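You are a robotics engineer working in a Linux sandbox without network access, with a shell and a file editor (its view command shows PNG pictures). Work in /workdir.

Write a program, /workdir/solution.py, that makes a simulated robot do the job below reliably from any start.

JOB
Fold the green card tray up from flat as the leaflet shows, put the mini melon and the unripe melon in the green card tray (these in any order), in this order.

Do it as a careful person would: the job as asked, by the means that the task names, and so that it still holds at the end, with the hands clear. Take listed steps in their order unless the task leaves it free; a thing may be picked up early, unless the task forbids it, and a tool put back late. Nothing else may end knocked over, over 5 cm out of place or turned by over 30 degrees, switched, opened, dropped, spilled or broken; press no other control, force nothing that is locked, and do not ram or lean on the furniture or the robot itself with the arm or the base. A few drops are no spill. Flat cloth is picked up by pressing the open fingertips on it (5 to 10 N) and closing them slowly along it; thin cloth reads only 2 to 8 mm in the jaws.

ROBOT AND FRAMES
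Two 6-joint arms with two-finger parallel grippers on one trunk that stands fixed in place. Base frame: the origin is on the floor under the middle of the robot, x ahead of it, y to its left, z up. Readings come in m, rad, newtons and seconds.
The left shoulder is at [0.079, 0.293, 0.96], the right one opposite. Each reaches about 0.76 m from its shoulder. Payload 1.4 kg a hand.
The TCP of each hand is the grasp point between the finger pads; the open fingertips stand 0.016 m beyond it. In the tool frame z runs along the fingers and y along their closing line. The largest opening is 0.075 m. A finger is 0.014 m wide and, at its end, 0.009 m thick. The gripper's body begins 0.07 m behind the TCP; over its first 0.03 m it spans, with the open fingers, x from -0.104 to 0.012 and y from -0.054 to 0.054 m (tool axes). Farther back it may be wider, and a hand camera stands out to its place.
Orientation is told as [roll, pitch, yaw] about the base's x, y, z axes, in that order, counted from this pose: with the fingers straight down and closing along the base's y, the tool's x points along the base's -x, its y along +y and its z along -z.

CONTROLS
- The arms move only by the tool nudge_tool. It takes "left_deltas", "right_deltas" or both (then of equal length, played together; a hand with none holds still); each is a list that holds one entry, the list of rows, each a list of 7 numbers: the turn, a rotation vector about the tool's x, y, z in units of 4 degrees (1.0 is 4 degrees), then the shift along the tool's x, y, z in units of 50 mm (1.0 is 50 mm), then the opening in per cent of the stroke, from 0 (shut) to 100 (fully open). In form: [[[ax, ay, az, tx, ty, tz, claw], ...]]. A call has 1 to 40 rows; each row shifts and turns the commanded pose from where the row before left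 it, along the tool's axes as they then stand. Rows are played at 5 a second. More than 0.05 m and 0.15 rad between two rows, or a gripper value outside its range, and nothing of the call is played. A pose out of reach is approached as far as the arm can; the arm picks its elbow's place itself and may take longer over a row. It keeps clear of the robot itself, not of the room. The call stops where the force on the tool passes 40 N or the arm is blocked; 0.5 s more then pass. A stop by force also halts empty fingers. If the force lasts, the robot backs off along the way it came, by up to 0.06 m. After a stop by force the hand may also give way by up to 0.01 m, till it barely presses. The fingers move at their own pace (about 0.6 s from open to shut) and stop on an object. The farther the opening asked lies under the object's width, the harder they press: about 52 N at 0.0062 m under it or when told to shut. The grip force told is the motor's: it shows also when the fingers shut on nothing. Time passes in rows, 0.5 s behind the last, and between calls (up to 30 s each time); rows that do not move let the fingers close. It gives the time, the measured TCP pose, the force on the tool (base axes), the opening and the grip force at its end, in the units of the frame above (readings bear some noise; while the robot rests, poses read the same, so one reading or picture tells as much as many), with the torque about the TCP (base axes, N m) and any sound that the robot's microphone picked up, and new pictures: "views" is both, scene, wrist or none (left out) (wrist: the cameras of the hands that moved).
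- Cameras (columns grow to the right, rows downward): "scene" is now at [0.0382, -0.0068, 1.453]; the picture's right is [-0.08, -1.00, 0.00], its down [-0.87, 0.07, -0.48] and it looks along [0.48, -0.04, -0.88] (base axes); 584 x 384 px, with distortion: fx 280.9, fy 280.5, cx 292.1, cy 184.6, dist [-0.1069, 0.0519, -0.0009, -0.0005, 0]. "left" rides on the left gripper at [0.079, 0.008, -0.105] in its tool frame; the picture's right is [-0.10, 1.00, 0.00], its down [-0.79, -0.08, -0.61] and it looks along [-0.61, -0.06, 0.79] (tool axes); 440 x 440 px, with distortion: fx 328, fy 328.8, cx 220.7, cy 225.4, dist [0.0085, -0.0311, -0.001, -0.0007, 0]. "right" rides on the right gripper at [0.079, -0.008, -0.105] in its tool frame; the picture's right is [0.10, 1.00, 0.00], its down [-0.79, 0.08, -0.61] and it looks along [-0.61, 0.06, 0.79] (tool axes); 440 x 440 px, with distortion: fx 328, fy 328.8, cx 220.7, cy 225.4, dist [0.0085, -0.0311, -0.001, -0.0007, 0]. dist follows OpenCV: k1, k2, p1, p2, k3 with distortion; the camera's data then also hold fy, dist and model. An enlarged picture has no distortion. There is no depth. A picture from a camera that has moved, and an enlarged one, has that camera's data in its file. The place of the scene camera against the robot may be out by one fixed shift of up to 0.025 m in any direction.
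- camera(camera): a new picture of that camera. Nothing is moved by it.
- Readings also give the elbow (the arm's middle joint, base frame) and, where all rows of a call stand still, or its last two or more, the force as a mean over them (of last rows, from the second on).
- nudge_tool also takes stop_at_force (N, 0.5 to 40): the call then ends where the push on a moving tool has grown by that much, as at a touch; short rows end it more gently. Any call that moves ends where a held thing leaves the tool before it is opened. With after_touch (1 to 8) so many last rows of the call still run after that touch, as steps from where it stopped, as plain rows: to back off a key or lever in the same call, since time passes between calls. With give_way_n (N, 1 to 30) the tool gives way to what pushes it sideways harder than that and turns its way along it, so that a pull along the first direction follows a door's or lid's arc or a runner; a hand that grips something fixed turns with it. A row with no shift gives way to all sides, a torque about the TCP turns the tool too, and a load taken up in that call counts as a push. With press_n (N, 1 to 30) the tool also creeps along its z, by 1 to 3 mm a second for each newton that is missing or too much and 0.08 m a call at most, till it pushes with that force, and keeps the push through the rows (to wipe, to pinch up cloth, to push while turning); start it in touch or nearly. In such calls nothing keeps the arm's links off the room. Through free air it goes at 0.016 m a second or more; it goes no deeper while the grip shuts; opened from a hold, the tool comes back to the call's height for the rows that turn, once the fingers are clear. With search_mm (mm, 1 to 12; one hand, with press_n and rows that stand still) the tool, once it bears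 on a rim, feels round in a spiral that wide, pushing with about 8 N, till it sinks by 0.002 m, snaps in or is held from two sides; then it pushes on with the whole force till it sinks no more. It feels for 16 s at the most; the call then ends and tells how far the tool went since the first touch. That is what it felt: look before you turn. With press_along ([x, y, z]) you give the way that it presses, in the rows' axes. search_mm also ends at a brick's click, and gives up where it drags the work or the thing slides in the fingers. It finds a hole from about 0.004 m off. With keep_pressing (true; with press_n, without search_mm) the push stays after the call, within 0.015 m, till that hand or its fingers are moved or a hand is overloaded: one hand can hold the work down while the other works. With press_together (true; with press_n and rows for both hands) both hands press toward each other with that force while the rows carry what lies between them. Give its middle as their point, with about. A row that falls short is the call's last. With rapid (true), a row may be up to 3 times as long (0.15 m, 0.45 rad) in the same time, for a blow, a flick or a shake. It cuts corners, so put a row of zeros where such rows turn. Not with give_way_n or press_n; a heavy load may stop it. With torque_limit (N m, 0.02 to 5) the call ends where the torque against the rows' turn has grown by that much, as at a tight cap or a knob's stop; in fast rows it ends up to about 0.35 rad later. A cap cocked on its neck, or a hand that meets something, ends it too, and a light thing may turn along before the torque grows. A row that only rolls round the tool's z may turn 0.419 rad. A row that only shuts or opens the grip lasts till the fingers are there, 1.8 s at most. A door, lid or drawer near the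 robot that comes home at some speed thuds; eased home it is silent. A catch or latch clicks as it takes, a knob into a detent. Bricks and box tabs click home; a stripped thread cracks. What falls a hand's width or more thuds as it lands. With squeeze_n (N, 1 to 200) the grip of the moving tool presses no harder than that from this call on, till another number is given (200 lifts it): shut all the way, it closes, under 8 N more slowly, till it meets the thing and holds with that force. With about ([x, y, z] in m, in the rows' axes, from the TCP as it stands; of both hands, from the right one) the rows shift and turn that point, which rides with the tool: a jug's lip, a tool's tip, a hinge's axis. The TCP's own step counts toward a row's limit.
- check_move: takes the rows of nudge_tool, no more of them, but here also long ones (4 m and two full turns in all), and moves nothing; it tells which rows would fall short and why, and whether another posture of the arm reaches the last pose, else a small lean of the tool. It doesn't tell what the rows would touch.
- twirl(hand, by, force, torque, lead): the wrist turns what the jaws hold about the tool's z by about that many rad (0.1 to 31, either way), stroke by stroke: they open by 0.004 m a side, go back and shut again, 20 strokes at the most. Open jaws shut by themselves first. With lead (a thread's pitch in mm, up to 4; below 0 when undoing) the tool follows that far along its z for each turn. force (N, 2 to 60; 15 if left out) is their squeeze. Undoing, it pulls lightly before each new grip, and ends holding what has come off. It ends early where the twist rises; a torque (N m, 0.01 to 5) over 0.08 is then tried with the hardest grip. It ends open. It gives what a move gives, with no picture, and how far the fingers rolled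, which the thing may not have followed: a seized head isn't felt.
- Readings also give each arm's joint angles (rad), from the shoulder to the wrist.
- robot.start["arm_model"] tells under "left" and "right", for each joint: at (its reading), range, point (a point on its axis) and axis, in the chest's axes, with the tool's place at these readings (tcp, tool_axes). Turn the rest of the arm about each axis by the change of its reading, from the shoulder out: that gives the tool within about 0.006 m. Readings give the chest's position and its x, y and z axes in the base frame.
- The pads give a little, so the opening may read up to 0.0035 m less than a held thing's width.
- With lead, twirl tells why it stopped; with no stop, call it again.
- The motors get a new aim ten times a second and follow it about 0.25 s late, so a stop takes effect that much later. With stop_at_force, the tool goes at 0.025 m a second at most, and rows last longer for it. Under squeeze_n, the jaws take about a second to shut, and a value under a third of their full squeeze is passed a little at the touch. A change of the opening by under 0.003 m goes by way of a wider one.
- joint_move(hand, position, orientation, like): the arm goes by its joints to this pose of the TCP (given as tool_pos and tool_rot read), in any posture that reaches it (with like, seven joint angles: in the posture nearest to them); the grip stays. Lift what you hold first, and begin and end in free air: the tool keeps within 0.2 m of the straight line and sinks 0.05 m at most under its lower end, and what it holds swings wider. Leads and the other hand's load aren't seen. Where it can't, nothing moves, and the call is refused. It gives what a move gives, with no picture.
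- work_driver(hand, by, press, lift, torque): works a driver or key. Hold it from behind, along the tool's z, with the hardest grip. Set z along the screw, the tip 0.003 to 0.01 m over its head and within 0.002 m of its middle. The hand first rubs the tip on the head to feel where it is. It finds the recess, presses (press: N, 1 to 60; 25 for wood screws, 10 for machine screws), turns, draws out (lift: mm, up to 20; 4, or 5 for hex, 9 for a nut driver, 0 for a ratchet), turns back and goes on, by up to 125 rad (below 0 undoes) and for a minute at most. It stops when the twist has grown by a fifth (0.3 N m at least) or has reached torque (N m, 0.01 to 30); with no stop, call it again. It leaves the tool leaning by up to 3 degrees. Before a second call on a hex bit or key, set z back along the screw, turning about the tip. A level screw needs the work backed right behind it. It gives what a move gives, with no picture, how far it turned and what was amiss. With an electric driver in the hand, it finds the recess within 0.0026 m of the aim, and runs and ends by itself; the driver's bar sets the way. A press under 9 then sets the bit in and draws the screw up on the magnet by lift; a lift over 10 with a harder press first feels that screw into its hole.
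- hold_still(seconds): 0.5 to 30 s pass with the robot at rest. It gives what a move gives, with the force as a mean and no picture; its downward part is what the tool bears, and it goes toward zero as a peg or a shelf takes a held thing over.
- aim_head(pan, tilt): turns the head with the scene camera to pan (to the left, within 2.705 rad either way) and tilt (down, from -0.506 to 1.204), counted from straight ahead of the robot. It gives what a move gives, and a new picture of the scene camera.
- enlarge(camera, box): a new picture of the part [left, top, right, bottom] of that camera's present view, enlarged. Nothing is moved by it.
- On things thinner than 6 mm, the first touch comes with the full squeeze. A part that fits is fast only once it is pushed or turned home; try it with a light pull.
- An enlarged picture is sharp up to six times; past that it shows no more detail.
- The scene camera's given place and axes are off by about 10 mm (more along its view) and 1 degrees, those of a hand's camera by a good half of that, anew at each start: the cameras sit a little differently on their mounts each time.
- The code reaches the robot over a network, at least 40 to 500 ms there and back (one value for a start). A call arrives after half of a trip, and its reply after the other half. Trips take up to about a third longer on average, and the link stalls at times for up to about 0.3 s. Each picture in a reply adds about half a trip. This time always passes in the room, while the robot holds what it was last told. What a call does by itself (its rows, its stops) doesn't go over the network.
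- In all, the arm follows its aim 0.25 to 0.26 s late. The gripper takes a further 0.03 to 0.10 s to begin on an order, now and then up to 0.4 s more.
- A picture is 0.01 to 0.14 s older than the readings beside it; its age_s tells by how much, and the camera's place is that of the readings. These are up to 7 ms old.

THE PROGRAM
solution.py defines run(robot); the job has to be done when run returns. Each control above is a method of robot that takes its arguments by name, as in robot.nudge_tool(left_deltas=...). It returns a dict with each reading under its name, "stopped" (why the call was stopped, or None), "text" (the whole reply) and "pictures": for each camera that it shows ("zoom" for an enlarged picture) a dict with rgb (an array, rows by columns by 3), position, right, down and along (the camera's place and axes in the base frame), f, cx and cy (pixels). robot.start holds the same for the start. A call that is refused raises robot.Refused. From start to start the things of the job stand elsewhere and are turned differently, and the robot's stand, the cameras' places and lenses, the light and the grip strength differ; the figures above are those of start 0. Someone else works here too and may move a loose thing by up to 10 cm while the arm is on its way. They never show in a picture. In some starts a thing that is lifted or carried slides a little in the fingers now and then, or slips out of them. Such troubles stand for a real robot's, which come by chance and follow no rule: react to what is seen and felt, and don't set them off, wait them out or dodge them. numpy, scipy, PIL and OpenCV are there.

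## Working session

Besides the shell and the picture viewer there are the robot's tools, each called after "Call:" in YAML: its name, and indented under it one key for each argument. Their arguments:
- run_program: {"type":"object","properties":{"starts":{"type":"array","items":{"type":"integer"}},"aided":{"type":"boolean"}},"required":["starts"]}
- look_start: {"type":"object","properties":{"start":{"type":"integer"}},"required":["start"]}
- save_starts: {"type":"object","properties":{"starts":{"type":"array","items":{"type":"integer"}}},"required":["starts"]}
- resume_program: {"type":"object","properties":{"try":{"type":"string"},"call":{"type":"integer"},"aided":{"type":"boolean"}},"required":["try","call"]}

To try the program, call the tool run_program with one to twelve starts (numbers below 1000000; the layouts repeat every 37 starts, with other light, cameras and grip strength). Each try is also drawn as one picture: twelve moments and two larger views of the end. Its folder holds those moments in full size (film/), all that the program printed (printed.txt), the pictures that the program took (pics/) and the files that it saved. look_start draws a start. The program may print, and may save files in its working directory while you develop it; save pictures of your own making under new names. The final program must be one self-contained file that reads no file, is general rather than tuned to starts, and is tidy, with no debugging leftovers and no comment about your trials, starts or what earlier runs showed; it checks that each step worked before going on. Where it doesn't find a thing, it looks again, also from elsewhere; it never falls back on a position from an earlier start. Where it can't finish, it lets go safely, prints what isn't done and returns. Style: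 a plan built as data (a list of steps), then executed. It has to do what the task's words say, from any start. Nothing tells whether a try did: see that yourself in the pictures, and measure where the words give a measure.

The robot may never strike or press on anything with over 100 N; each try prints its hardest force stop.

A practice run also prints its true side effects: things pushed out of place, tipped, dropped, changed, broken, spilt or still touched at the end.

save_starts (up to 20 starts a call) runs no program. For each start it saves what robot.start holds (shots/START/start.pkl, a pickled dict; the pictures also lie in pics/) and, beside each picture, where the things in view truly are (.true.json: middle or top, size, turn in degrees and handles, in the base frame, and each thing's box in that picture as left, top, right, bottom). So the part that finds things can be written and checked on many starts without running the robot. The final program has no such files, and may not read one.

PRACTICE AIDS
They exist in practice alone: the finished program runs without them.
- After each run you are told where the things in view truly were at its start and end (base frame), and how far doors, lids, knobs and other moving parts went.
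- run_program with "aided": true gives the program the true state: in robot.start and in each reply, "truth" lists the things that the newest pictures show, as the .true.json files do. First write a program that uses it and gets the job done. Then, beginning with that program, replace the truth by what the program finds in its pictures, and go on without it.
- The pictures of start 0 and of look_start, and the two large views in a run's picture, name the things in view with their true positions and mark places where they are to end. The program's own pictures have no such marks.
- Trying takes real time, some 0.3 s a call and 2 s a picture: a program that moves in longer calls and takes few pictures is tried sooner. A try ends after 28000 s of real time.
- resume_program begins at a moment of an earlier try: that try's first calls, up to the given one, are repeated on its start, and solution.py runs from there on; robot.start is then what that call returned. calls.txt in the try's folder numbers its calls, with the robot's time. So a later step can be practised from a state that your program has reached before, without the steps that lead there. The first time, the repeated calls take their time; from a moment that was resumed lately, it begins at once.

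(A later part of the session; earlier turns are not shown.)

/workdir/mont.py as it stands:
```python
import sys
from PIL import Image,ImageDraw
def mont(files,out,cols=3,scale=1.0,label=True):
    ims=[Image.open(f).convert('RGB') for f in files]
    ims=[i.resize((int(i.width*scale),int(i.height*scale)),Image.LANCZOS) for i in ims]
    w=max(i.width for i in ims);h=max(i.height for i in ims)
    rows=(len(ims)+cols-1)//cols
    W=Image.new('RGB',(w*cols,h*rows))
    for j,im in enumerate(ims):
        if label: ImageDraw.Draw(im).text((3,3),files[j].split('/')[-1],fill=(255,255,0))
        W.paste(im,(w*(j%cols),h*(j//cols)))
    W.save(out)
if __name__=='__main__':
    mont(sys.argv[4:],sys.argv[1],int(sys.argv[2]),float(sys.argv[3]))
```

```bash
cd /workdir; cat src/d_plan.py; cat t.py
```

```text
# ------------------------------------------------------------------ strokes, and postures for them

ARM_GAP = 0.036  # by the balls; any nearer and the robot holds its arms apart
SHOULDER_PLATE = np.array([[-0.2, -0.45, 0.84], [0.165, 0.45, 0.895]])
TRAVEL_HEIGHT = 0.16


@dataclass
class Waypoint:
    """Where the fingertips meet the card, the way they lead, their push on it and their opening."""
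    point: np.ndarray
    lead: np.ndarray
    force: np.ndarray
    opening: float = 0.0

    def pose(self, R):
        return touching(self.point, R, self.lead, self.opening)


@dataclass
class Stroke:
    """One push on a panel. path(place) gives its waypoints; the other lists hold (choice, cost)."""
    path: object
    places: list
    outward: np.ndarray
    back_leans: list
    side_leans: list
    rolls: list
    trays: list
    touches: tuple

    def options(self):
        along = cross(UP, self.outward)
        for (place, c0), (back, c1), (side, c2), (roll, c3) in product(self.places, self.back_leans, self.side_leans, self.rolls):
            x = self.outward * np.cos(np.radians(roll)) + along * np.sin(np.radians(roll))
            yield place, axes(-UP - back * self.outward - side * along, x), c0 + c1 + c2 + c3


@dataclass
class Posture:
    """A way for one arm to do a stroke, or to hold the tray."""
    cost: float
    R: np.ndarray
    path: list
    balls: np.ndarray


def both_ways(choices):
    return sorted({(s * value, cost) for value, cost in choices for s in SIDES})


def smooth_step(value, start, end):
    return float(np.clip((value - start) / (end - start), 0, 1))


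def edge_lift(tray, crease):
    """The first lift of a flat panel: the fingertips press against its cut edge and carry it up by friction."""
    kind, side = crease
    wall = kind == "wall"
    outward = tray.way(0, side) if wall else tray.way(side, 0)
    hinge = tray.at(0, 0) + outward * (HALF_WIDTH if wall else HALF_LENGTH)
    length, press, lift = (WALL, 8.5, 4.0) if wall else (OUTER + STRIP + INNER, 6.0, 2.0)

    def path(place):
        start = hinge + place * cross(UP, outward)
        return [Waypoint(start + length * (outward * np.cos(a) + UP * np.sin(a)), -outward,
                         outward * -press + UP * lift * smooth_step(a, 0, 0.15))
                for a in np.radians(np.linspace(0, 21 if wall else 16, 15))]

    places = both_ways([(0, 0), (0.04, 0), (0.08, 0)] if wall else [(0, 0)])
    return Stroke(path, places, outward, [(-0.03, 0), (-0.13, 1.0)], both_ways([(0, 0), (0.13, 0.2), (0.26, 0.6)]),
                  [(90, 0), (180, 0), (270, 0)], [tray], (crease,) if wall else (("inner", side), ("outer", side)))


def wall_fold(tray, side):
    """A long wall is pushed up and on over, nearly onto the floor."""
    outward, first = tray.way(0, side), tray.angles["wall", side]

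    def path(place):
        hinge, points = tray.at(0, side * HALF_WIDTH) + place * cross(UP, outward), []
        for a in np.linspace(first, np.radians(147), 34):
            if a < np.pi / 2:
                out, height = WALL * np.cos(a) + CARD / 2 * np.sin(a), max(0.0, WALL * np.sin(a) - 0.014)
            else:
                radius = WALL - 0.0155
                out, height = radius * np.cos(a) + CARD / 2 * np.sin(a), radius * np.sin(a) + CARD / 2 * (1 - np.cos(a))
            edgewise, across = np.interp(a, [0.6, 1.2], [7, 0]), np.interp(a - first, [0, 0.3], [0, 7])
            force = (outward * -(edgewise * np.cos(a) + across * np.sin(a)) + UP * (across * np.cos(a) - edgewise * np.sin(a)))
            points.append(Waypoint(hinge + outward * out + UP * height, -outward, force))
        return points

    return Stroke(path, both_ways([(0, 0), (0.035, 0), (0.07, 0), (0.1, 0.2)]), outward,
                  [(0.08, 0), (-0.05, 0.4), (-0.18, 1.2)], both_ways([(0, 0), (0.2, 0.1), (0.4, 0.5)]),
                  [(90, 0), (120, 0.1), (150, 0.1), (180, 0), (210, 0.1), (240, 0.1), (270, 0)],
                  [tray, tray.folded({("wall", side): np.pi / 2})], (("wall", side), ("ear", -1, side), ("ear", 1, side)))


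def ear_turn(tray, end, side):
    """The fingertips go round an ear's hinge, just under its top edge, and bring the ear in past square."""
    crease = "ear", end, side
    first = tray.angles[crease]

    def path(radius):
        points = []
        for a in np.linspace(first, np.radians(150), 26):
            hinge, away, rising, _ = tray.folded({crease: a}).panels()[crease]
            lead = unit(cross(UP, away) * -end * side)
            points.append(Waypoint(hinge + away * radius + rising * 0.046 - lead * CARD / 2, lead,
                                   lead * np.interp(a - first, [0, 0.4], [0, 3.5])))
        return points

    leans = both_ways([(0, 0), (0.17, 0.2), (0.34, 0.8)])
    rolls = [(roll, 0.8 * max(0.0, np.cos(np.radians(roll + 50 * end * side)) + 0.3)) for roll in range(0, 360, 30)]
    return Stroke(path, [(0.036, 0)], tray.way(end, 0), leans, leans, rolls,
                  [tray], (crease, ("wall", side)))


def flap_raise(tray, end):
    """An end flap is pushed up by its free edge until the outer wall stands against the ears."""
    outward, hinge = tray.way(end, 0), tray.at(end * HALF_LENGTH, 0)
    first = np.array([tray.angles["outer", end], tray.angles["inner", end]])
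    last = np.array([np.radians(92), max(first[1], np.radians(35))])

    def path(place):
        points = []
        for t in np.linspace(0, 1, 26):
            outer, inner = first + t * (last - first)
            start, rising, _, _ = tray.folded({("outer", end): outer, ("inner", end): inner}).panels()["inner", end]
            edge = start + INNER * rising
            out, height = (edge - hinge) @ outward, edge[2] - TABLE - 0.017
            if rising @ outward < 0:
                out -= 0.017 * (rising @ outward) / rising[2]
            points.append(Waypoint(hinge + outward * (out + CARD / 2) + UP * max(height, 0.0) + place * cross(UP, outward),
                                   -outward, outward * -np.interp(t, [0, 0.15, 0.6], [2, 4.5, 2.5])))
        return points

    return Stroke(path, [(0, 0)], outward, [(0.08, 0), (-0.05, 0.4), (-0.18, 1.2)], both_ways([(0, 0), (0.2, 0.1), (0.4, 0.5)]),
                  [(90, 0), (120, 0.1), (150, 0.1), (180, 0), (210, 0.1), (240, 0.1), (270, 0)],
                  [tray, tray.folded({("outer", end): last[0], ("inner", end): last[1]})],
                  (("outer", end), ("strip", end), ("inner", end)))


def flap_roll(tray, end):
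    """With open jaws: one finger rolls the inner wall over the ears and down, the other backs the outer wall."""
    outward, hinge = tray.way(end, 0), tray.at(end * HALF_LENGTH, 0)
    outer_first, inner_first = tray.angles["outer", end], tray.angles["inner", end]
    inner_middle = max(inner_first, np.radians(35))
    course = np.vstack([np.linspace((outer_first, inner_first), (np.radians(92), inner_middle), 8, endpoint=False),
                        np.linspace((np.radians(92), inner_middle), (np.pi / 2, np.pi), 30)])

    def path(place):
        points = []
        for outer, inner in course:
            start, rising, _, _ = tray.folded({("outer", end): outer, ("inner", end): inner}).panels()["inner", end]
            slope = outer + inner
            face = outward * np.sin(slope) - UP * np.cos(slope)
            if slope < np.pi / 2:
                point = start + rising * INNER + face * CARD / 2 - UP * 0.016
            else:
                point = start + rising * (INNER - 0.016) + face * CARD / 2
            if slope > np.pi:
                point = point - rising * FINGER_THICKNESS - outward * FINGER_THICKNESS
            inside = (point - hinge) @ outward + FINGER_THICKNESS
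            closing = smooth_step(slope, np.radians(192), np.radians(215))
            opening = FULL_OPENING + closing * (CARD / 2 - inside - FULL_OPENING)
            points.append(Waypoint(point + place * cross(UP, outward), -outward,
                                   -face * np.interp(slope, [outer_first + inner_first, 2.0, 3.3, 3.8], [0, 3, 5, 0]), opening))
        return points

    return Stroke(path, [(0, 0)], outward, [(0, 0), (-0.1, 0.6), (0.1, 0.6)], both_ways([(0, 0), (0.17, 0.1), (0.34, 0.5)]),
                  [(90, 0), (270, 0)], [tray.folded({("outer", end): np.pi / 2, ("inner", end): np.pi})],
                  (("outer", end), ("strip", end), ("inner", end), ("ear", end, -1), ("ear", end, 1)))


def room_in_scene(balls, obstacles):
    """The least gap of an arm to the table, the robot's shoulder plate and the things that stand about."""
    body = balls[FINGER_BALL_COUNT:]
    hand = balls[:-17]
    plate = np.linalg.norm(hand[:, :3] - np.clip(hand[:, :3], *SHOULDER_PLATE), axis=1) - hand[:, 3] - 0.015
    return min((body[:, 2] - body[:, 3]).min() - TABLE, plate.min(), *(thing.room_for(balls) for thing in obstacles))


def posture_for(arm, R, path, cost, trays, touches, obstacles):
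    """Tries a path with these tool axes; gives its posture with the cost of tight spots added, or None."""
    keys = [path[i] for i in np.unique(np.linspace(0, len(path) - 1, 6).round().astype(int))]
    rooms, balls = [], []
    for key in keys:
        pose = key.pose(R)
        q = joints_for(arm, pose)
        rooms.append(joint_room(q))
        if rooms[-1] < 0.04:
            return None
        balls.append(arm_balls(arm, q, key.opening))
    for key in (keys[0], keys[-1]):
        above = key.pose(R).shifted(UP * (TABLE + TRAVEL_HEIGHT - key.point[2]))
        rooms += [joint_room(joints_for(arm, pose)) for pose in (above, pushing(arm, key.pose(R), key.force))]
    clear = min(room_in_scene(b, obstacles) for b in balls)
    balls = np.vstack(balls)
    card = min(tray.room_for(balls, ("floor", *touches)) for tray in trays)
    if min(rooms) < 0.02 or clear < 0.008 or card < -0.004:
        return None
    cost += 4 * max(0.0, 0.25 - min(rooms)) + 50 * max(0.0, 0.03 - clear) + 100 * max(0.0, 0.002 - card)
    return Posture(cost, R, path, balls)


def stroke_postures(arm, stroke, obstacles, most=40):
    paths = {place: stroke.path(place) for place, _ in stroke.places}
    found = []
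    for place, R, cost in sorted(stroke.options(), key=lambda option: option[2]):
        posture = posture_for(arm, R, paths[place], cost, stroke.trays, stroke.touches, obstacles)
        if posture:
            found.append(posture)
    return sorted(found, key=lambda posture: posture.cost)


def hold_postures(arm, spots, toward, trays, obstacles):
    """Postures that press on the tray's floor, best those that point a little toward the other hand's push."""
    along, found = cross(UP, toward), []
    for spot, (ahead, c0), (aside, c1), roll in product(spots, [(0.25, 0), (0.1, 0.2), (-0.1, 0.8)],
                                                        both_ways([(0, 0), (0.17, 0.3), (0.34, 1.0)]), range(0, 360, 30)):
        R = axes(-UP + ahead * toward + aside * along, heading(trays[0].yaw + np.radians(roll)))
        posture = posture_for(arm, R, [Waypoint(spot, None, np.zeros(3))], c0 + c1, trays, (), obstacles)
        if posture:
            found.append(posture)
    return sorted(found, key=lambda posture: posture.cost)


def best_beside(hold, postures):
    """The cheapest of the postures beside a holding arm, and its cost with the twist that it puts on the tray."""
    best, least = None, np.inf
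    for posture in postures:
        if posture.cost >= least:
            break
        twist = max(abs(cross(way.point - hold.path[0].point, way.force)[2]) for way in posture.path[::3])
        cost = posture.cost + 2 * twist ** 2
        if cost < least:
            gap = gap_between(hold.balls, posture.balls)
            cost += 30 * max(0.0, 0.055 - gap)
            if gap >= ARM_GAP and cost < least:
                best, least = posture, cost
    return best, least


def plan_hold(strokes, spots, toward, obstacles, workers=ARMS):
    """The working arm, and the other arm's hold under which it does all the strokes best: (cost, arm, hold)."""
    best = np.inf, None, None
    for arm in workers:
        options = [stroke_postures(arm, stroke, obstacles) for stroke in strokes]
        if all(options):
            floor = sum(postures[0].cost for postures in options)
            for hold in hold_postures(OTHER[arm], spots, toward, [t for s in strokes for t in s.trays], obstacles):
                if hold.cost + floor >= best[0]:
                    break
                cost = hold.cost + sum(best_beside(hold, postures)[1] for postures in options)
                if cost < best[0]:
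                    best = cost, arm, hold
    return best


import time
for f in 'a_arm b_tray d_plan'.split(): exec(open(f'src/{f}.py').read())
np.set_printoptions(precision=3,suppress=True)
T=Tray(.41,.066,np.radians(-60))
def show(T,name,strokes,spots,toward):
    t=time.time(); c,arm,h=plan_hold(strokes,spots,toward,[])
    print(name,round(c,2),arm,round(time.time()-t,1),'s')
    if arm:
        L=lambda R:(np.array([R[:,2]@T.way(1,0),R[:,2]@T.way(0,1)]),round(np.degrees(np.arctan2(R[:,0]@T.way(0,1),R[:,0]@T.way(1,0)))))
        print('   hold',T.local(h.path[0].point),*L(h.R),round(h.cost,2))
        for s in strokes:
            p,c=best_beside(h,stroke_postures(arm,s,[])); print('   ',T.local(p.path[0].point),*L(p.R),round(p.cost,2),round(c,2),round(gap_between(h.balls,p.balls),3))
for s in SIDES:
    show(T,('wall',s),[edge_lift(T,('wall',s)),wall_fold(T.folded({('wall',s):.17}),s)],[T.at(u,-s*v,CARD) for u in (-.09,-.05,.05,.09) for v in(.02,)],T.way(0,s))
    T=T.folded({('wall',s):1.5})
for e in SIDES:
    T2=T.folded({('ear',e,-1):1.55,('ear',e,1):1.55})
    sp=[T.at(-e*u,0,CARD) for u in (0,.04,.08)]
    show(T,('ears',e),[ear_turn(T,e,-1),ear_turn(T.folded({('ear',e,-1):1.55}),e,1)],sp,T.way(e,0))
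    show(T,('end',e),[edge_lift(T2,('outer',e)),flap_raise(T2.folded({('outer',e):.15,('inner',e):.2}),e),flap_roll(T2.folded({('outer',e):.95,('inner',e):.35}),e)],sp,T.way(e,0))
```

```bash
cd /workdir; cat lib0.py; cat e4.py
```

```text
import numpy as np, cv2, pickle, time
from scipy.spatial.transform import Rotation as Rot
np.set_printoptions(precision=4,suppress=True,linewidth=170)
DOWN=np.diag([-1.,1.,-1.])
def rv(v): return Rot.from_rotvec(v).as_matrix()
def Rz(a): return rv([0,0,a])
def rpy(r): return Rot.from_euler('xyz',r).as_matrix()@DOWN
def torpy(R): return Rot.from_matrix(R@DOWN).as_euler('xyz')
def unit(v): v=np.asarray(v,float); return v/np.linalg.norm(v)
def frame(z,x):
    z=unit(z); x=unit(np.asarray(x,float)-z*np.dot(x,z)); return np.c_[x,np.cross(z,x),z]
BASE={'left':np.array([.06,.3,.96]),'right':np.array([.06,-.3,.96])}
LO=np.array([-2.583,-1.536,.035,-1.536,.035,-2.059]);HI=np.array([3.019,2.059,3.054,1.536,3.107,2.059])
def ik(side,p,R):
    """joints (heading, shoulder, elbow, pitch, yaw, roll), and the points elbow, wrist; None if out of reach"""
    W=p-R@[.0441,0,.1662]-BASE[side]
    h=np.arctan2(W[1],W[0]); e=np.array([np.cos(h),np.sin(h),0]); n=np.array([-e[1],e[0],0])
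    z=R[:,2]; yaw=np.arcsin(np.clip(z@n,-1,1)); pit=np.arctan2(z@e,z[2])%(2*np.pi)
    r=W@e-.02-.0741*np.sin(pit); u=W[2]-.0741*np.cos(pit)
    c=(r*r+u*u-.264**2-.2523**2)/(2*.264*.2523)
    if abs(c)>1: return None
    b=np.arccos(c); a=np.arctan2(r,u)-np.arctan2(.2523*np.sin(b),.264+.2523*np.cos(b))
    x0=e*np.cos(pit)-np.array([0,0,1.])*np.sin(pit)
    roll=np.arctan2(np.cross(x0,R[:,0])@z,x0@R[:,0])
    s=1 if side=='right' else -1
    return np.array([s*h,a,b+.24,pit-a-b-.24,np.pi/2-s*yaw,s*roll])
def margin(side,p,R):
    q=ik(side,p,R)
    return -1 if q is None else min((q-LO).min(),(HI-q).min(),q[2]-.24)
class Bot:
    def __init__(s,robot):
        s.r=robot; s.last=robot.start; s.cmd={}; s.log=[]; s.grip={}
        for a in BASE:
            s.cmd[a]=s.pose(a); s.grip[a]=s.last[a+'_gripper_width']
    def pose(s,a): return np.array(s.last[a+'_tool_pos']),rpy(s.last[a+'_tool_rot'])
    def rows(s,a,path):
        p,R=s.cmd[a]; out=[]
        for q,Q,w in path:
            out.append([*(Rot.from_matrix(R.T@Q).as_rotvec()/np.radians(4)),*(R.T@(q-p)/.05),float(np.clip(w/.075*100,0,100))]); p,R=q,Q
        return [[float(x) for x in r] for r in out]
    def play(s,left=None,right=None,quiet=False,**kw):
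        P={a:list(p) for a,p in(('left',left),('right',right)) if p}
        if len(P)==1:
            for a in P: P[a]=s.line(a,*P[a],step=.048,turn=.14)
        n=max(map(len,P.values()))
        for a in P: P[a]+=[P[a][-1]]*(n-len(P[a]))
        for i in range(0,n,40):
            k=dict(kw)
            if i+40<n: k.pop('views',None)
            s.last=s.r.nudge_tool(**{a+'_deltas':[s.rows(a,P[a][i:i+40])] for a in P},**k)
            for a in P:
                q,Q,w=P[a][i:i+40][-1]; s.cmd[a]=(q,Q); s.grip[a]=w
            s.log.append((dict(s.cmd),{k:v for k,v in s.last.items() if k!='pictures'})); pickle.dump(s.log,open('log.pkl','wb'))
            if s.last['stopped']: break
        if not quiet:
            for a in P: s.show(a)
        if s.last['stopped']:
            'as was asked' in s.last['stopped'] or print('STOP',s.last['stopped'][:110])
            for a in P: s.cmd[a]=s.pose(a)
        return s.last
    def show(s,a):
        p,R=s.pose(a); q,Q=s.cmd[a]
        print(f"{s.last['clock']:.1f}",a,'at',p,'err mm',((p-q)*1e3).round(1),'deg',np.degrees(Rot.from_matrix(R@Q.T).as_rotvec()).round(1),'F',s.last[a+'_wrist_force'],'w',s.last[a+'_gripper_width'])
    def line(s,a,*goals,step=.025,turn=.12,start=None):
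        p,R=s.cmd[a]; w=s.grip[a]; out=[]
        if start: p,R,w=start
        for q,Q,v in goals:
            q=p if q is None else np.asarray(q,float); Q=R if Q is None else Q; v=w if v is None else v
            d=Rot.from_matrix(R.T@Q).as_rotvec()
            n=max(1,int(np.ceil(max(np.linalg.norm(q-p)/step,np.linalg.norm(d)/turn))))
            out+=[(p+(q-p)*t,R@rv(d*t),w+(v-w)*t) for t in np.arange(1,n+1)/n]
            p,R,w=q,Q,v
        return out
    def go(s,a,*goals,step=.025,turn=.12,**kw): return s.play(**{a:s.line(a,*goals,step=step,turn=turn)},**kw)
def project(pic,P):
    P=np.atleast_2d(P)-pic['position']; x=P@pic['right'];y=P@pic['down'];z=P@pic['along']
    x=x/z;y=y/z
    if pic.get('dist') is not None:
        k1,k2,p1,p2,k3=pic['dist']; r=x*x+y*y; g=1+k1*r+k2*r*r+k3*r**3
        x,y=x*g+2*p1*x*y+p2*(r+2*x*x),y*g+p1*(r+2*y*y)+2*p2*x*y
    return np.c_[pic['cx']+pic['f']*x,pic['cy']+pic.get('fy',pic['f'])*y]
def truth(r): return {t['name'].replace('green card tray ',''):t for t in r.get('truth',[])}
def angles(r,keys=None):
    T=truth(r); t=T.get('green card tray',{})
    print('   tray',t.get('centre'),t.get('yaw'),t.get('tilt'),' '.join(''.join(w[0] for w in n.split())+'=%d'%T[n]['now'] for n in sorted(T) if abs(T[n].get('now',0))>.5))
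Z=np.array([0,0,1.])
class Tray:
    def __init__(s,c,yaw): s.c=np.array([c[0],c[1],.74]); s.R=Rz(yaw); s.yaw=yaw; s.u,s.v=s.R[:,0],s.R[:,1]
    def P(s,u,v,h): return s.c+s.R@[u,v,h]
    def D(s,u,v,h): return s.R@[u,v,h]
    def loc(s,p): return s.R.T@(p-s.c)
def true_tray(r):
    t=truth(r)['green card tray']; y=np.radians(t['yaw'])
    return Tray(t['centre'],y if np.sin(y)<0 else y-np.pi)
def tip(p,R,w=None,off=(0,0,.016)): return (np.asarray(p)-R@off,R,w)
def tipat(b,a): p,R=b.pose(a); return p+R@[0,0,.016]
def rep(b,T,tag,arms=BASE):
    print(tag,f"{b.last['clock']:.1f}",*[f"{a[0]} {(T.loc(tipat(b,a))*1e3).round(1)} F{np.round(T.R.T@b.last[a+'_wrist_force'],1)}" for a in arms])

def fk(side,q):
    """tcp, tool axes, and the joints' points and axes"""
    s=1 if side=='right' else -1
    h=s*q[0]; e=np.array([np.cos(h),np.sin(h),0]); n=np.array([-e[1],e[0],0]); d=lambda a:e*np.sin(a)+Z*np.cos(a)
    p1=BASE[side]+.02*e; p2=p1+.264*d(q[1]); p3=p2+.2523*d(q[1]+q[2]-.24); pit=q[1]+q[2]+q[3]; W=p3+.0741*d(pit)
    x0=d(pit+np.pi/2); yaw=-s*(q[4]-np.pi/2); z=d(pit)*np.cos(yaw)+n*np.sin(yaw)
    R=frame(z,x0)@Rz(s*q[5])
    return W+R@[.0441,0,.1662],R,np.array([BASE[side],p1,p2,p3,W,W]),np.array([s*Z,n,n,n,s*x0,s*z])
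def joints(r,a): return np.delete(r[a+'_joint angles'],2)
K=np.array([200,200,200,20,20,20.])
def push(side,pose,F,off=(0,0,.016)):
    p,R,w=pose; q=ik(side,p,R); _,_,P,A=fk(side,q)
    tau=np.einsum('ij,ij->i',A,np.cross(p+R@off-P,F))
    return (*fk(side,q+tau/K)[:2],w)
def _hand(w):
    S=[]
    def cap(a,b,r,n): S.extend([*x,r] for x in np.linspace(a,b,n))
    for s in(-1,1):
        y=s*(w/2+.0045)
        cap((0,y,.010),(0,y,-.012),.007,3); cap((-.008,y+s*.004,-.025),(-.008,y+s*.009,-.06),.014,3); cap((-.02,y+s*.003,-.018),(-.09,y+s*.009,-.06),.012,5)
        cap((-.089,s*.039,-.085),(-.003,s*.039,-.085),.017,5)
    cap((-.089,0,-.085),(-.003,0,-.085),.017,5)
    cap((.02,0,-.1),(.06,0,-.105),.008,4); cap((.083,0,-.11),(.083,0,-.11),.02,1); cap((-.044,0,-.11),(-.044,0,-.166),.036,3)
    return np.array(S)
_H={}
def spheres(side,q,w=0.):
    p,R,P,A=fk(side,q); w=round(w,2)
    if w not in _H: _H[w]=_hand(w)
    H=_H[w]; x0=A[4]*(1 if side=='right' else -1); f=unit(P[3]-P[2]); el=P[2]+.06*(f*np.sin(.24)+np.cross(f,A[1])*np.cos(.24))
    cap=lambda a,b,r,n:np.c_[np.linspace(a,b,n),np.full(n,r)]
    return np.vstack([np.c_[p+H[:,:3]@R.T,H[:,3]],cap(P[4],P[4]-x0*.045,.036,2),cap(P[4],P[3],.04,3),cap(P[3],el,.036,8),cap(el,P[2],.045,2),cap(P[2],P[1],.04,7)])
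def gap(S1,S2): return (np.linalg.norm(S1[:,None,:3]-S2[None,:,:3],axis=2)-S1[:,3:]-S2[:,3]).min()
def shape(side,pose): return spheres(side,ik(side,pose[0],pose[1]),pose[2] or 0)
def hold(b,a,T,u,v,R,n=25,w=0):
    b.go(a,tip(T.P(u,v,.02),R,w),quiet=True)
    b.go(a,tip(T.P(u,v,-.01),R,w),step=.002,stop_at_force=6,quiet=True)
    b.play(**{a:[(*b.cmd[a],w)]*8},press_n=n,keep_pressing=True,press_along=list(map(float,R.T@-Z)),quiet=True); rep(b,T,'hold',[a])
    b.cmd[a]=b.pose(a)
def look(b):
    r=b.r.camera(camera='scene'); angles(r); return true_tray(r),truth(r)
def run(robot):
    b=Bot(robot); T,t=look(b)
    b.grip={'left':0,'right':0}
    RL=frame(T.D(.15,-.3,-1),T.D(-1,-1,0))
    b.go('left',tip(T.P(-.03,.015,.03),b.cmd['left'][1],0),tip(T.P(-.08,.03,.03),RL,0),quiet=True)
    hold(b,'left',T,-.08,.03,RL,30)
    RR=frame(T.D(-.25,.1,-1),-T.u); U=0.06; v0=-.069-.009+.009; h=.002
    F=lambda a:rv(-T.u*a)@T.D(0,np.interp(a,[.6,1.2],[5,0]),7)
    def P(a):
        if a<np.pi/2: return T.P(U,v0-.064*np.cos(a),h+max(.003,.064*np.sin(a)-.016))
        return T.P(U,v0-.048*np.cos(a),h+.0015+.048*np.sin(a)-.0015*np.cos(a))
    ang=lambda:truth(robot.camera(camera='right'))['front wall']['now']
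    def fold(hi):
        lo=np.radians(ang()); hi=np.radians(hi)
        b.go('right',tip(P(lo)-T.v*.02,RR,0),tip(P(lo),RR,0),quiet=True)
        b.play(right=[push('right',tip(P(a),RR,0),F(a)*min(1,(a-lo)/.3)) for a in np.linspace(lo,hi,16)],quiet=True); print('top',ang())
    for hi,wait in ((135,0),(135,0),(135,10),(135,30),(135,0),(150,0),(150,20)):
        fold(hi)
        if wait: robot.hold_still(seconds=wait); print('held',wait,ang())
        b.play(right=[tip(P(a),RR,0) for a in np.radians([120,105,90])]+[tip(P(np.pi/2)-T.v*d,RR,0) for d in (.015,.03,.045,.06)],quiet=True); print('    rest',ang())
    look(b)
```

```bash
cd /workdir; ls runs/031_start21 runs/031_start21/pics | head -30; python3 -c "
import json,glob
f=sorted(glob.glob('shots/21/pics/*scene*.true.json'))[0]
d=json.load(open(f))
for t in (d if isinstance(d,list) else d.get('things',d)): print(json.dumps(t)[:330])
"; cat shots/21/pics/000_scene.json; python3 mont.py v/a.png 3 0.9 shots/21/pics/000_scene.png shots/21/pics/000_left.png shots/21/pics/000_right.png
```

```text
runs/031_start21:
calls.txt
film
film.png
log.pkl
pics
printed.txt
solution.py

runs/031_start21/pics:
024_right.json
024_right.png
025_scene.json
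025_scene.png
031_right.json
031_right.png
035_right.json
035_right.png
037_right.json
037_right.png
038_right.json
038_right.png
042_right.json
042_right.png
044_right.json
044_right.png
045_right.json
045_right.png
049_right.json
049_right.png
{"name": "green card tray", "centre": [0.41, 0.066, 0.741], "size": [0.246, 0.138, 0.003], "yaw": -60.0, "tilt": 0, "foot_top_z": [0.74, 0.743], "box": [229, 204, 343, 286]}
{"name": "mini melon", "centre": [0.679, -0.071, 0.772], "size": [0.079, 0.054, 0.054], "yaw": -18.0, "tilt": 1, "foot_top_z": [0.744, 0.799], "box": [344, 140, 369, 169]}
{"name": "green card tray inside", "top": [0.413, 0.068, 0.743], "size": [0.202, 0.111], "yaw": -60.0}
{"name": "unripe melon", "centre": [0.712, 0.023, 0.772], "size": [0.079, 0.054, 0.054], "yaw": 162.0, "tilt": 1, "foot_top_z": [0.744, 0.799], "box": [312, 124, 336, 153]}
{"name": "green card tray left outer wall", "centre": [0.331, 0.2, 0.741], "moves": "turns", "axis": [0.86, 0.5, 0.0], "pivot": [0.347, 0.172, 0.741], "now": 0.0, "shut_open": [90.0, 0.0], "box": [204, 232, 245, 295]}
{"name": "green card tray left wall top", "centre": [0.314, 0.23, 0.741], "moves": "turns", "axis": [0.86, 0.5, 0.0], "pivot": [0.316, 0.227, 0.741], "now": 0.0, "shut_open": [90.0, 0.0], "box": [202, 242, 218, 294]}
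{"name": "green card tray left back ear", "centre": [0.419, 0.246, 0.741], "handles": [[0.403, 0.266, 0.741]], "moves": "turns", "axis": [0.86, 0.5, 0.0], "pivot": [0.437, 0.22, 0.741], "now": 0.0, "shut_open": [90.0, 0.0], "box": [201, 215, 230, 238]}
{"name": "green card tray left inner wall", "centre": [0.297, 0.259, 0.741], "handles": [[0.285, 0.279, 0.741]], "moves": "turns", "axis": [0.86, 0.5, 0.0], "pivot": [0.312, 0.232, 0.741], "now": 0.0, "shut_open": [90.0, 0.0], "box": [178, 242, 215, 301]}
{"name": "leaflet", "centre": [0.526, 0.331, 0.873], "size": [0.42, 0.193, 0.265], "yaw": -36.0, "tilt": 0, "foot_top_z": [0.74, 1.005], "box": [68, 58, 280, 260]}
{"name": "green card tray left front ear", "centre": [0.248, 0.146, 0.741], "handles": [[0.238, 0.17, 0.741]], "moves": "turns", "axis": [0.86, 0.5, 0.0], "pivot": [0.262, 0.118, 0.741], "now": 0.0, "shut_open": [90.0, 0.0], "box": [219, 286, 253, 315]}
{"name": "green card tray right front ear", "centre": [0.4, -0.115, 0.741], "handles": [[0.417, -0.135, 0.741]], "moves": "turns", "axis": [-0.86, -0.5, 0.0], "pivot": [0.383, -0.089, 0.741], "now": 0.0, "shut_open": [90.0, 0.0], "box": [342, 251, 373, 277]}
{"name": "green card tray back wall", "centre": [0.497, 0.116, 0.741], "moves": "turns", "axis": [0.5, -0.86, 0.0], "pivot": [0.469, 0.1, 0.741], "now": 0.0, "shut_open": [90.0, 0.0], "box": [226, 184, 321, 232]}
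{"name": "green card tray front wall", "centre": [0.323, 0.015, 0.741], "moves": "turns", "axis": [-0.5, 0.86, 0.0], "pivot": [0.35, 0.031, 0.741], "now": 0.0, "shut_open": [90.0, 0.0], "box": [245, 253, 351, 311]}
{"name": "green card tray right outer wall", "centre": [0.488, -0.068, 0.741], "moves": "turns", "axis": [-0.86, -0.5, 0.0], "pivot": [0.472, -0.041, 0.741], "now": 0.0, "shut_open": [90.0, 0.0], "box": [323, 196, 358, 253]}
{"name": "green card tray right wall top", "centre": [0.505, -0.098, 0.741], "moves": "turns", "axis": [-0.86, -0.5, 0.0], "pivot": [0.504, -0.095, 0.741], "now": 0.0, "shut_open": [90.0, 0.0], "box": [346, 197, 358, 225]}
{"name": "green card tray right inner wall", "centre": [0.523, -0.128, 0.741], "handles": [[0.534, -0.148, 0.741]], "moves": "turns", "axis": [-0.86, -0.5, 0.0], "pivot": [0.507, -0.101, 0.741], "now": 0.0, "shut_open": [90.0, 0.0], "box": [349, 191, 377, 243]}
{"position": [0.1307, -0.048, 1.6341], "right": [0.2129, -0.9771, 0.0], "down": [-0.8764, -0.1909, -0.4421], "along": [0.432, 0.0941, -0.897], "f": 386.1, "cx": 292.1, "cy": 184.6, "fy": 385.7, "dist": [-0.1069, 0.0519, -0.0009, -0.0005, 0], "model": "radial", "age_s": 0.042}
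```

View /workdir/v/a.png

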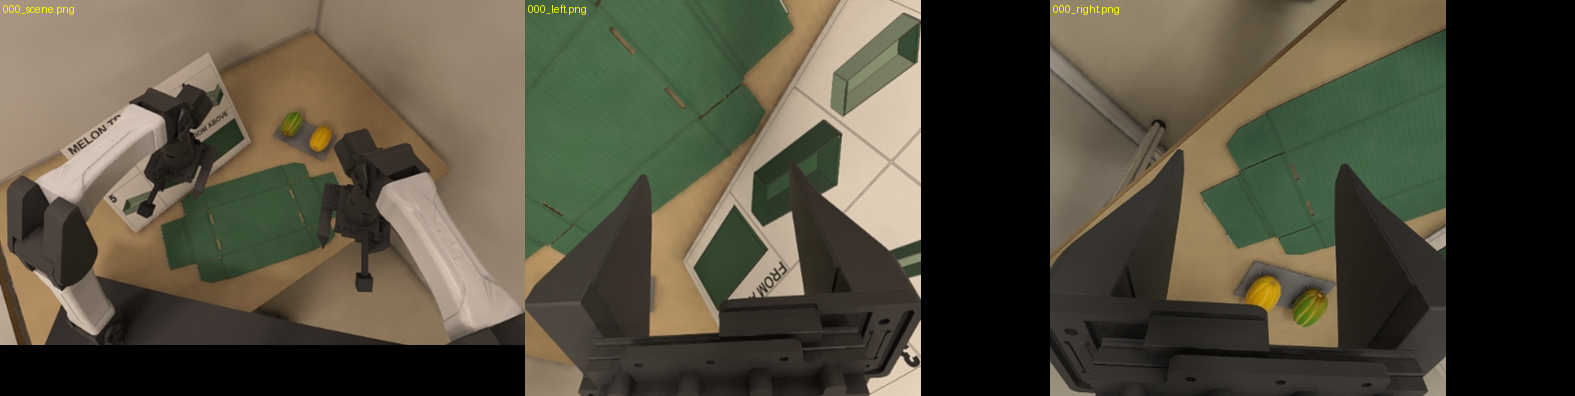

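```bash
cd /workdir; for r in 023 024 025; do echo "== $r"; sed -n '/^def run/,$p' runs/${r}_start21/solution.py; cat runs/${r}_start21/printed.txt | head -30; done; cat runs/025_start21/calls.txt | cut -c1-150 | head -20
```

```text
== 023
def run(robot):
    b=Bot(robot); T=Tray([.41,.066],np.radians(-60))
    RL=frame(T.D(.1,-.25,-1),T.D(-1,-1,0))
    b.grip={'left':0,'right':0}
    hold(b,'left',T,-.03,.015,RL,30)
    RR=frame(T.D(0,-.03,-1),-T.u); U=0.0
    b.go('right',tip(T.P(U,-.141,.02),RR,0),quiet=True)
    b.go('right',tip(T.P(U,-.141,-.01),RR,0),step=.002,stop_at_force=6,quiet=True); rep(b,T,'touch',['right'])
    h=T.loc(tipat(b,'right'))[2]
    b.play(right=[push('right',tip(T.P(U,-.141+.007*s,h),RR,0),T.D(0,9*s,-2)) for s in np.linspace(0,1,6)],quiet=True); rep(b,T,'edge',['right'])
    v=T.loc(tipat(b,'right'))[1]
    path=[]
    for a in np.radians(np.arange(0,56,2.5)):
        path.append(push('right',tip(T.P(U,v+.064*(1-np.cos(a)),h+.064*np.sin(a)),RR,0),rv(-T.u*a)@T.D(0,8,4)))
    b.play(right=path,quiet=True,views='wrist'); rep(b,T,55); angles(b.last)
    b.go('right',(b.cmd['right'][0]+T.D(0,-.09,.01),None,0),quiet=True,views='wrist'); angles(b.last)
    U=.085
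    def P(a):
        if a<np.pi/2: return T.P(U,v+.064*(1-np.cos(a)),h+max(.003,.064*np.sin(a)-.016))
        return T.P(U,v+.064-.048/np.tan(a),h+.048)
    if truth(b.last)['front wall']['now']<15: return
    for hi in (70,90,110,125):
        lo=np.radians(truth(b.last)['front wall']['now'])
        b.go('right',tip(P(lo)-T.v*.02,RR,0),tip(P(lo),RR,0),quiet=True)
        b.play(right=[push('right',tip(P(a),RR,0),rv(-T.u*a)@T.D(0,np.interp(a,[.6,1.2],[8,0]),4)) for a in np.linspace(lo,np.radians(hi),14)],quiet=True,views='wrist'); rep(b,T,hi,['right']); angles(b.last)
        b.go('right',(b.cmd['right'][0]+T.D(0,-.06,0),None,0),quiet=True,views='wrist'); angles(b.last)
    robot.hold_still(seconds=20); angles(robot.camera(camera='right'))
hold 9.7 l [-31.9  12.5   1.2] F[-1.   4.  28.2]
touch 14.4 r [   1.  -141.6    1.1] F[-0.4  1.7  2.5]
edge 16.2 r [   2.3 -132.5    2.4] F[ 0.8 -9.7  0.8]
55 21.4 l [-31.9  12.4   1.4] F[-0.1  5.1 28.7] r [ -1.5 -74.   56.4] F[ 0.9 -4.3  1.1]
   tray [0.409, 0.066, 0.741] -60.0 0 fw=4
   tray [0.409, 0.066, 0.741] -60.0 0 fw=4
== 024
def run(robot):
    b=Bot(robot); T=Tray([.41,.066],np.radians(-60))
    b.grip={'left':0,'right':0}
    RR=frame(T.D(0,-.03,-1),-T.u); U=0.0
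    h=T.loc(tipat(b,'right'))[2]
    b.play(right=[push('right',tip(T.P(U,-.141+.007*s,h),RR,0),T.D(0,9*s,-2)) for s in np.linspace(0,1,6)],quiet=True); rep(b,T,'edge',['right'])
    v=T.loc(tipat(b,'right'))[1]
    for k in range(9):
        path=[push('right',tip(T.P(U,v+.064*(1-np.cos(a)),h+.064*np.sin(a)),RR,0),rv(-T.u*a)@T.D(0,8,4)) for a in np.radians([5*k+2.5,5*k+5])]
        b.play(right=path,quiet=True,views='wrist'); rep(b,T,5*k+5,['right']); t=truth(b.last)
        print('      ',t['front wall']['now'],t['green card tray']['tilt'],(T.loc(np.array(t['front wall']['centre']))*1e3).round(0),((ik('right',*b.cmd['right'])-joints(b.last,'right'))*1e3).round(0))
        robot.enlarge(camera='right',box=[197,134,277,214])
edge 16.1 r [   2.3 -132.4    2.8] F[  2.2 -11.6   1.5]
5 17.1 r [   1.7 -131.9    8.8] F[ 0.1 -8.1 -3.7]
       5.7 0 [   1. -101.    5.] [  -5.  -15.   -7. -124.    2.   19.]
10 18.2 r [   1.7 -130.9   13.7] F[-0.6 -6.6 -5. ]
       10.1 0 [   1. -101.    7.] [  -6.  -16.   -6. -127.    4.   19.]
15 19.3 r [   2.  -130.1   17.9] F[-0.5 -6.9 -5.4]
       13.7 0 [   1. -101.    9.] [  -5.  -19.   -5. -127.    6.   18.]
20 20.8 r [   2.1 -129.1   21.7] F[ 0.2 -7.2 -5.8]
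       17.2 0 [  0. -99.  11.] [  -4.  -20.   -8. -124.   10.   23.]
25 21.9 r [   2.5 -127.2   27.4] F[-0.5 -7.9 -5.2]
       20.9 0 [  0. -99.  13.] [  -6.  -17.   -9. -125.   10.   23.]
30 23.1 r [ -4.7 -91.9  36.9] F[-0.7  1.1 -2.2]
       4.4 0 [   1. -101.    4.] [ -7. -11.  -0. -12.   5.   1.]
35 24.2 r [ -5.1 -84.4  43.2] F[ 0.9 -1.4 -1.7]
       4.4 0 [   1. -101.    4.] [-5. -9.  5.  2.  6. -2.]
40 25.4 r [ -4.1 -80.8  47.8] F[ 0.5 -2.8  0.3]
       4.4 0 [   1. -101.    4.] [-4. -6.  6.  1.  4. -2.]
45 26.5 r [ -3.9 -78.1  51.7] F[ 0.6 -3.9  0.8]
       4.4 0 [   1. -101.    4.] [-2. -9. 15. -8.  7. -5.]
== 025
def run(robot):
    b=Bot(robot); T=Tray([.41,.066],np.radians(-60))
    b.grip={'left':0,'right':0}
    RR=frame(T.D(0,.1,-1),-T.u); U=0.0; v=-.1325
    b.go('right',tip(T.P(U,-.145,.02),RR,0),quiet=True)
    b.go('right',tip(T.P(U,-.145,-.01),RR,0),step=.002,stop_at_force=6,quiet=True); rep(b,T,'touch',['right'])
    h=T.loc(tipat(b,'right'))[2]+.001
    b.play(right=[push('right',tip(T.P(U,-.145+.012*s,h),RR,0),T.D(0,10*s,0)) for s in np.linspace(0,1,6)],quiet=True); rep(b,T,'edge',['right'])
    def P(a):
        if a<np.pi/2: return T.P(U,v+.064*(1-np.cos(a)),h+max(.0,.064*np.sin(a)-np.interp(a,[.9,1.4],[.005,.016])))
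        return T.P(U,v+.064-.048/np.tan(a),h+.048)
    F=lambda a:rv(-T.u*a)@T.D(0,np.interp(a,[.6,1.2],[9,0]),np.interp(a,[.1,.3],[0,6]))
    lo=5
    for hi in (20,35,50):
        b.play(right=[push('right',tip(P(a),RR,0),F(a)) for a in np.radians(np.linspace(lo,hi,6))],quiet=True,views='wrist'); rep(b,T,hi,['right']); angles(b.last); lo=hi
    b.go('right',(b.cmd['right'][0]+T.D(0,-.1,-.01),None,0),quiet=True,views='wrist'); angles(b.last)
    if truth(b.last)['front wall']['now']<10: return
    U=.06
    def P(a):
        if a<np.pi/2: return T.P(U,v+.064*(1-np.cos(a)),h+max(.003,.064*np.sin(a)-.016))
        return T.P(U,v+.064-.048/np.tan(a),h+.048)
    for hi in (75,95,115):
        lo=np.radians(truth(b.last)['front wall']['now'])
        b.go('right',tip(P(lo)-T.v*.02,RR,0),tip(P(lo),RR,0),quiet=True)
        b.play(right=[push('right',tip(P(a),RR,0),F(a)) for a in np.linspace(lo,np.radians(hi),18)],quiet=True,views='wrist'); rep(b,T,hi,['right']); angles(b.last)
        b.go('right',(b.cmd['right'][0]+T.D(0,-.11,0),None,0),quiet=True,views='wrist'); angles(b.last)
    robot.hold_still(seconds=20); angles(robot.camera(camera='right'))
touch 26.6 r [   0.1 -144.3    2.1] F[-0.3 -0.4  1.6]
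edge 28.4 r [   2.  -129.6    7.4] F[  0.5 -11.9   1.1]
20 30.1 r [   2.3 -125.    24. ] F[-1.4 -3.1 -3.2]
   tray [0.409, 0.066, 0.741] -60.0 0 fw=22
35 32.0 r [   2.6 -119.    36.6] F[ 0.3 -6.3 -3.9]
   tray [0.409, 0.066, 0.741] -60.0 0 fw=35
50 33.9 r [   2.3 -106.3   50.7] F[ 1.6 -9.1 -0.5]
   tray [0.409, 0.066, 0.741] -60.0 0 fw=54
   tray [0.409, 0.066, 0.741] -60.0 0 fw=23
Traceback (most recent call last):
  File "solution.py", line 160, in run
    b.play(right=[push('right',tip(P(a),RR,0),F(a)) for a in np.linspace(lo,np.radians(hi),18)],quiet=True,views='wrist'); rep(b,T,hi,['right']); angles(b.last)
    ~~~~~~^^^^^^^^^^^^^^^^^^^^^^^^^^^^^^^^^^^^^^^^^^^^^^^^^^^^^^^^^^^^^^^^^^^^^^^^^^^^^^^^^^^^^^^^^^^^^^^^^^^^^^^^^^^^^^^
  File "solution.py", line 48, in play
    s.last=s.r.nudge_tool(**{a+'_deltas':[s.rows(a,P[a][i:i+40])] for a in P},**k)
           ~~~~~~~~~~~~~~^^^^^^^^^^^^^^^^^^^^^^^^^^^^^^^^^^^^^^^^^^^^^^^^^^^^^^^^^
Refused: row 1 steps farther than a row can; nothing moved
1 3.4 s nudge_tool
2 4.9 s nudge_tool
3 7.5 s nudge_tool
4 9.7 s nudge_tool
5 11.3 s nudge_tool
6 14.3 s nudge_tool
7 16.1 s nudge_tool
8 21.3 s nudge_tool
9 22.6 s nudge_tool
10 23.6 s nudge_tool
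11 26.6 s nudge_tool
12 28.4 s nudge_tool
13 30.1 s nudge_tool
14 32.0 s nudge_tool
15 33.9 s nudge_tool
16 35.5 s nudge_tool
17 37.1 s nudge_tool
```

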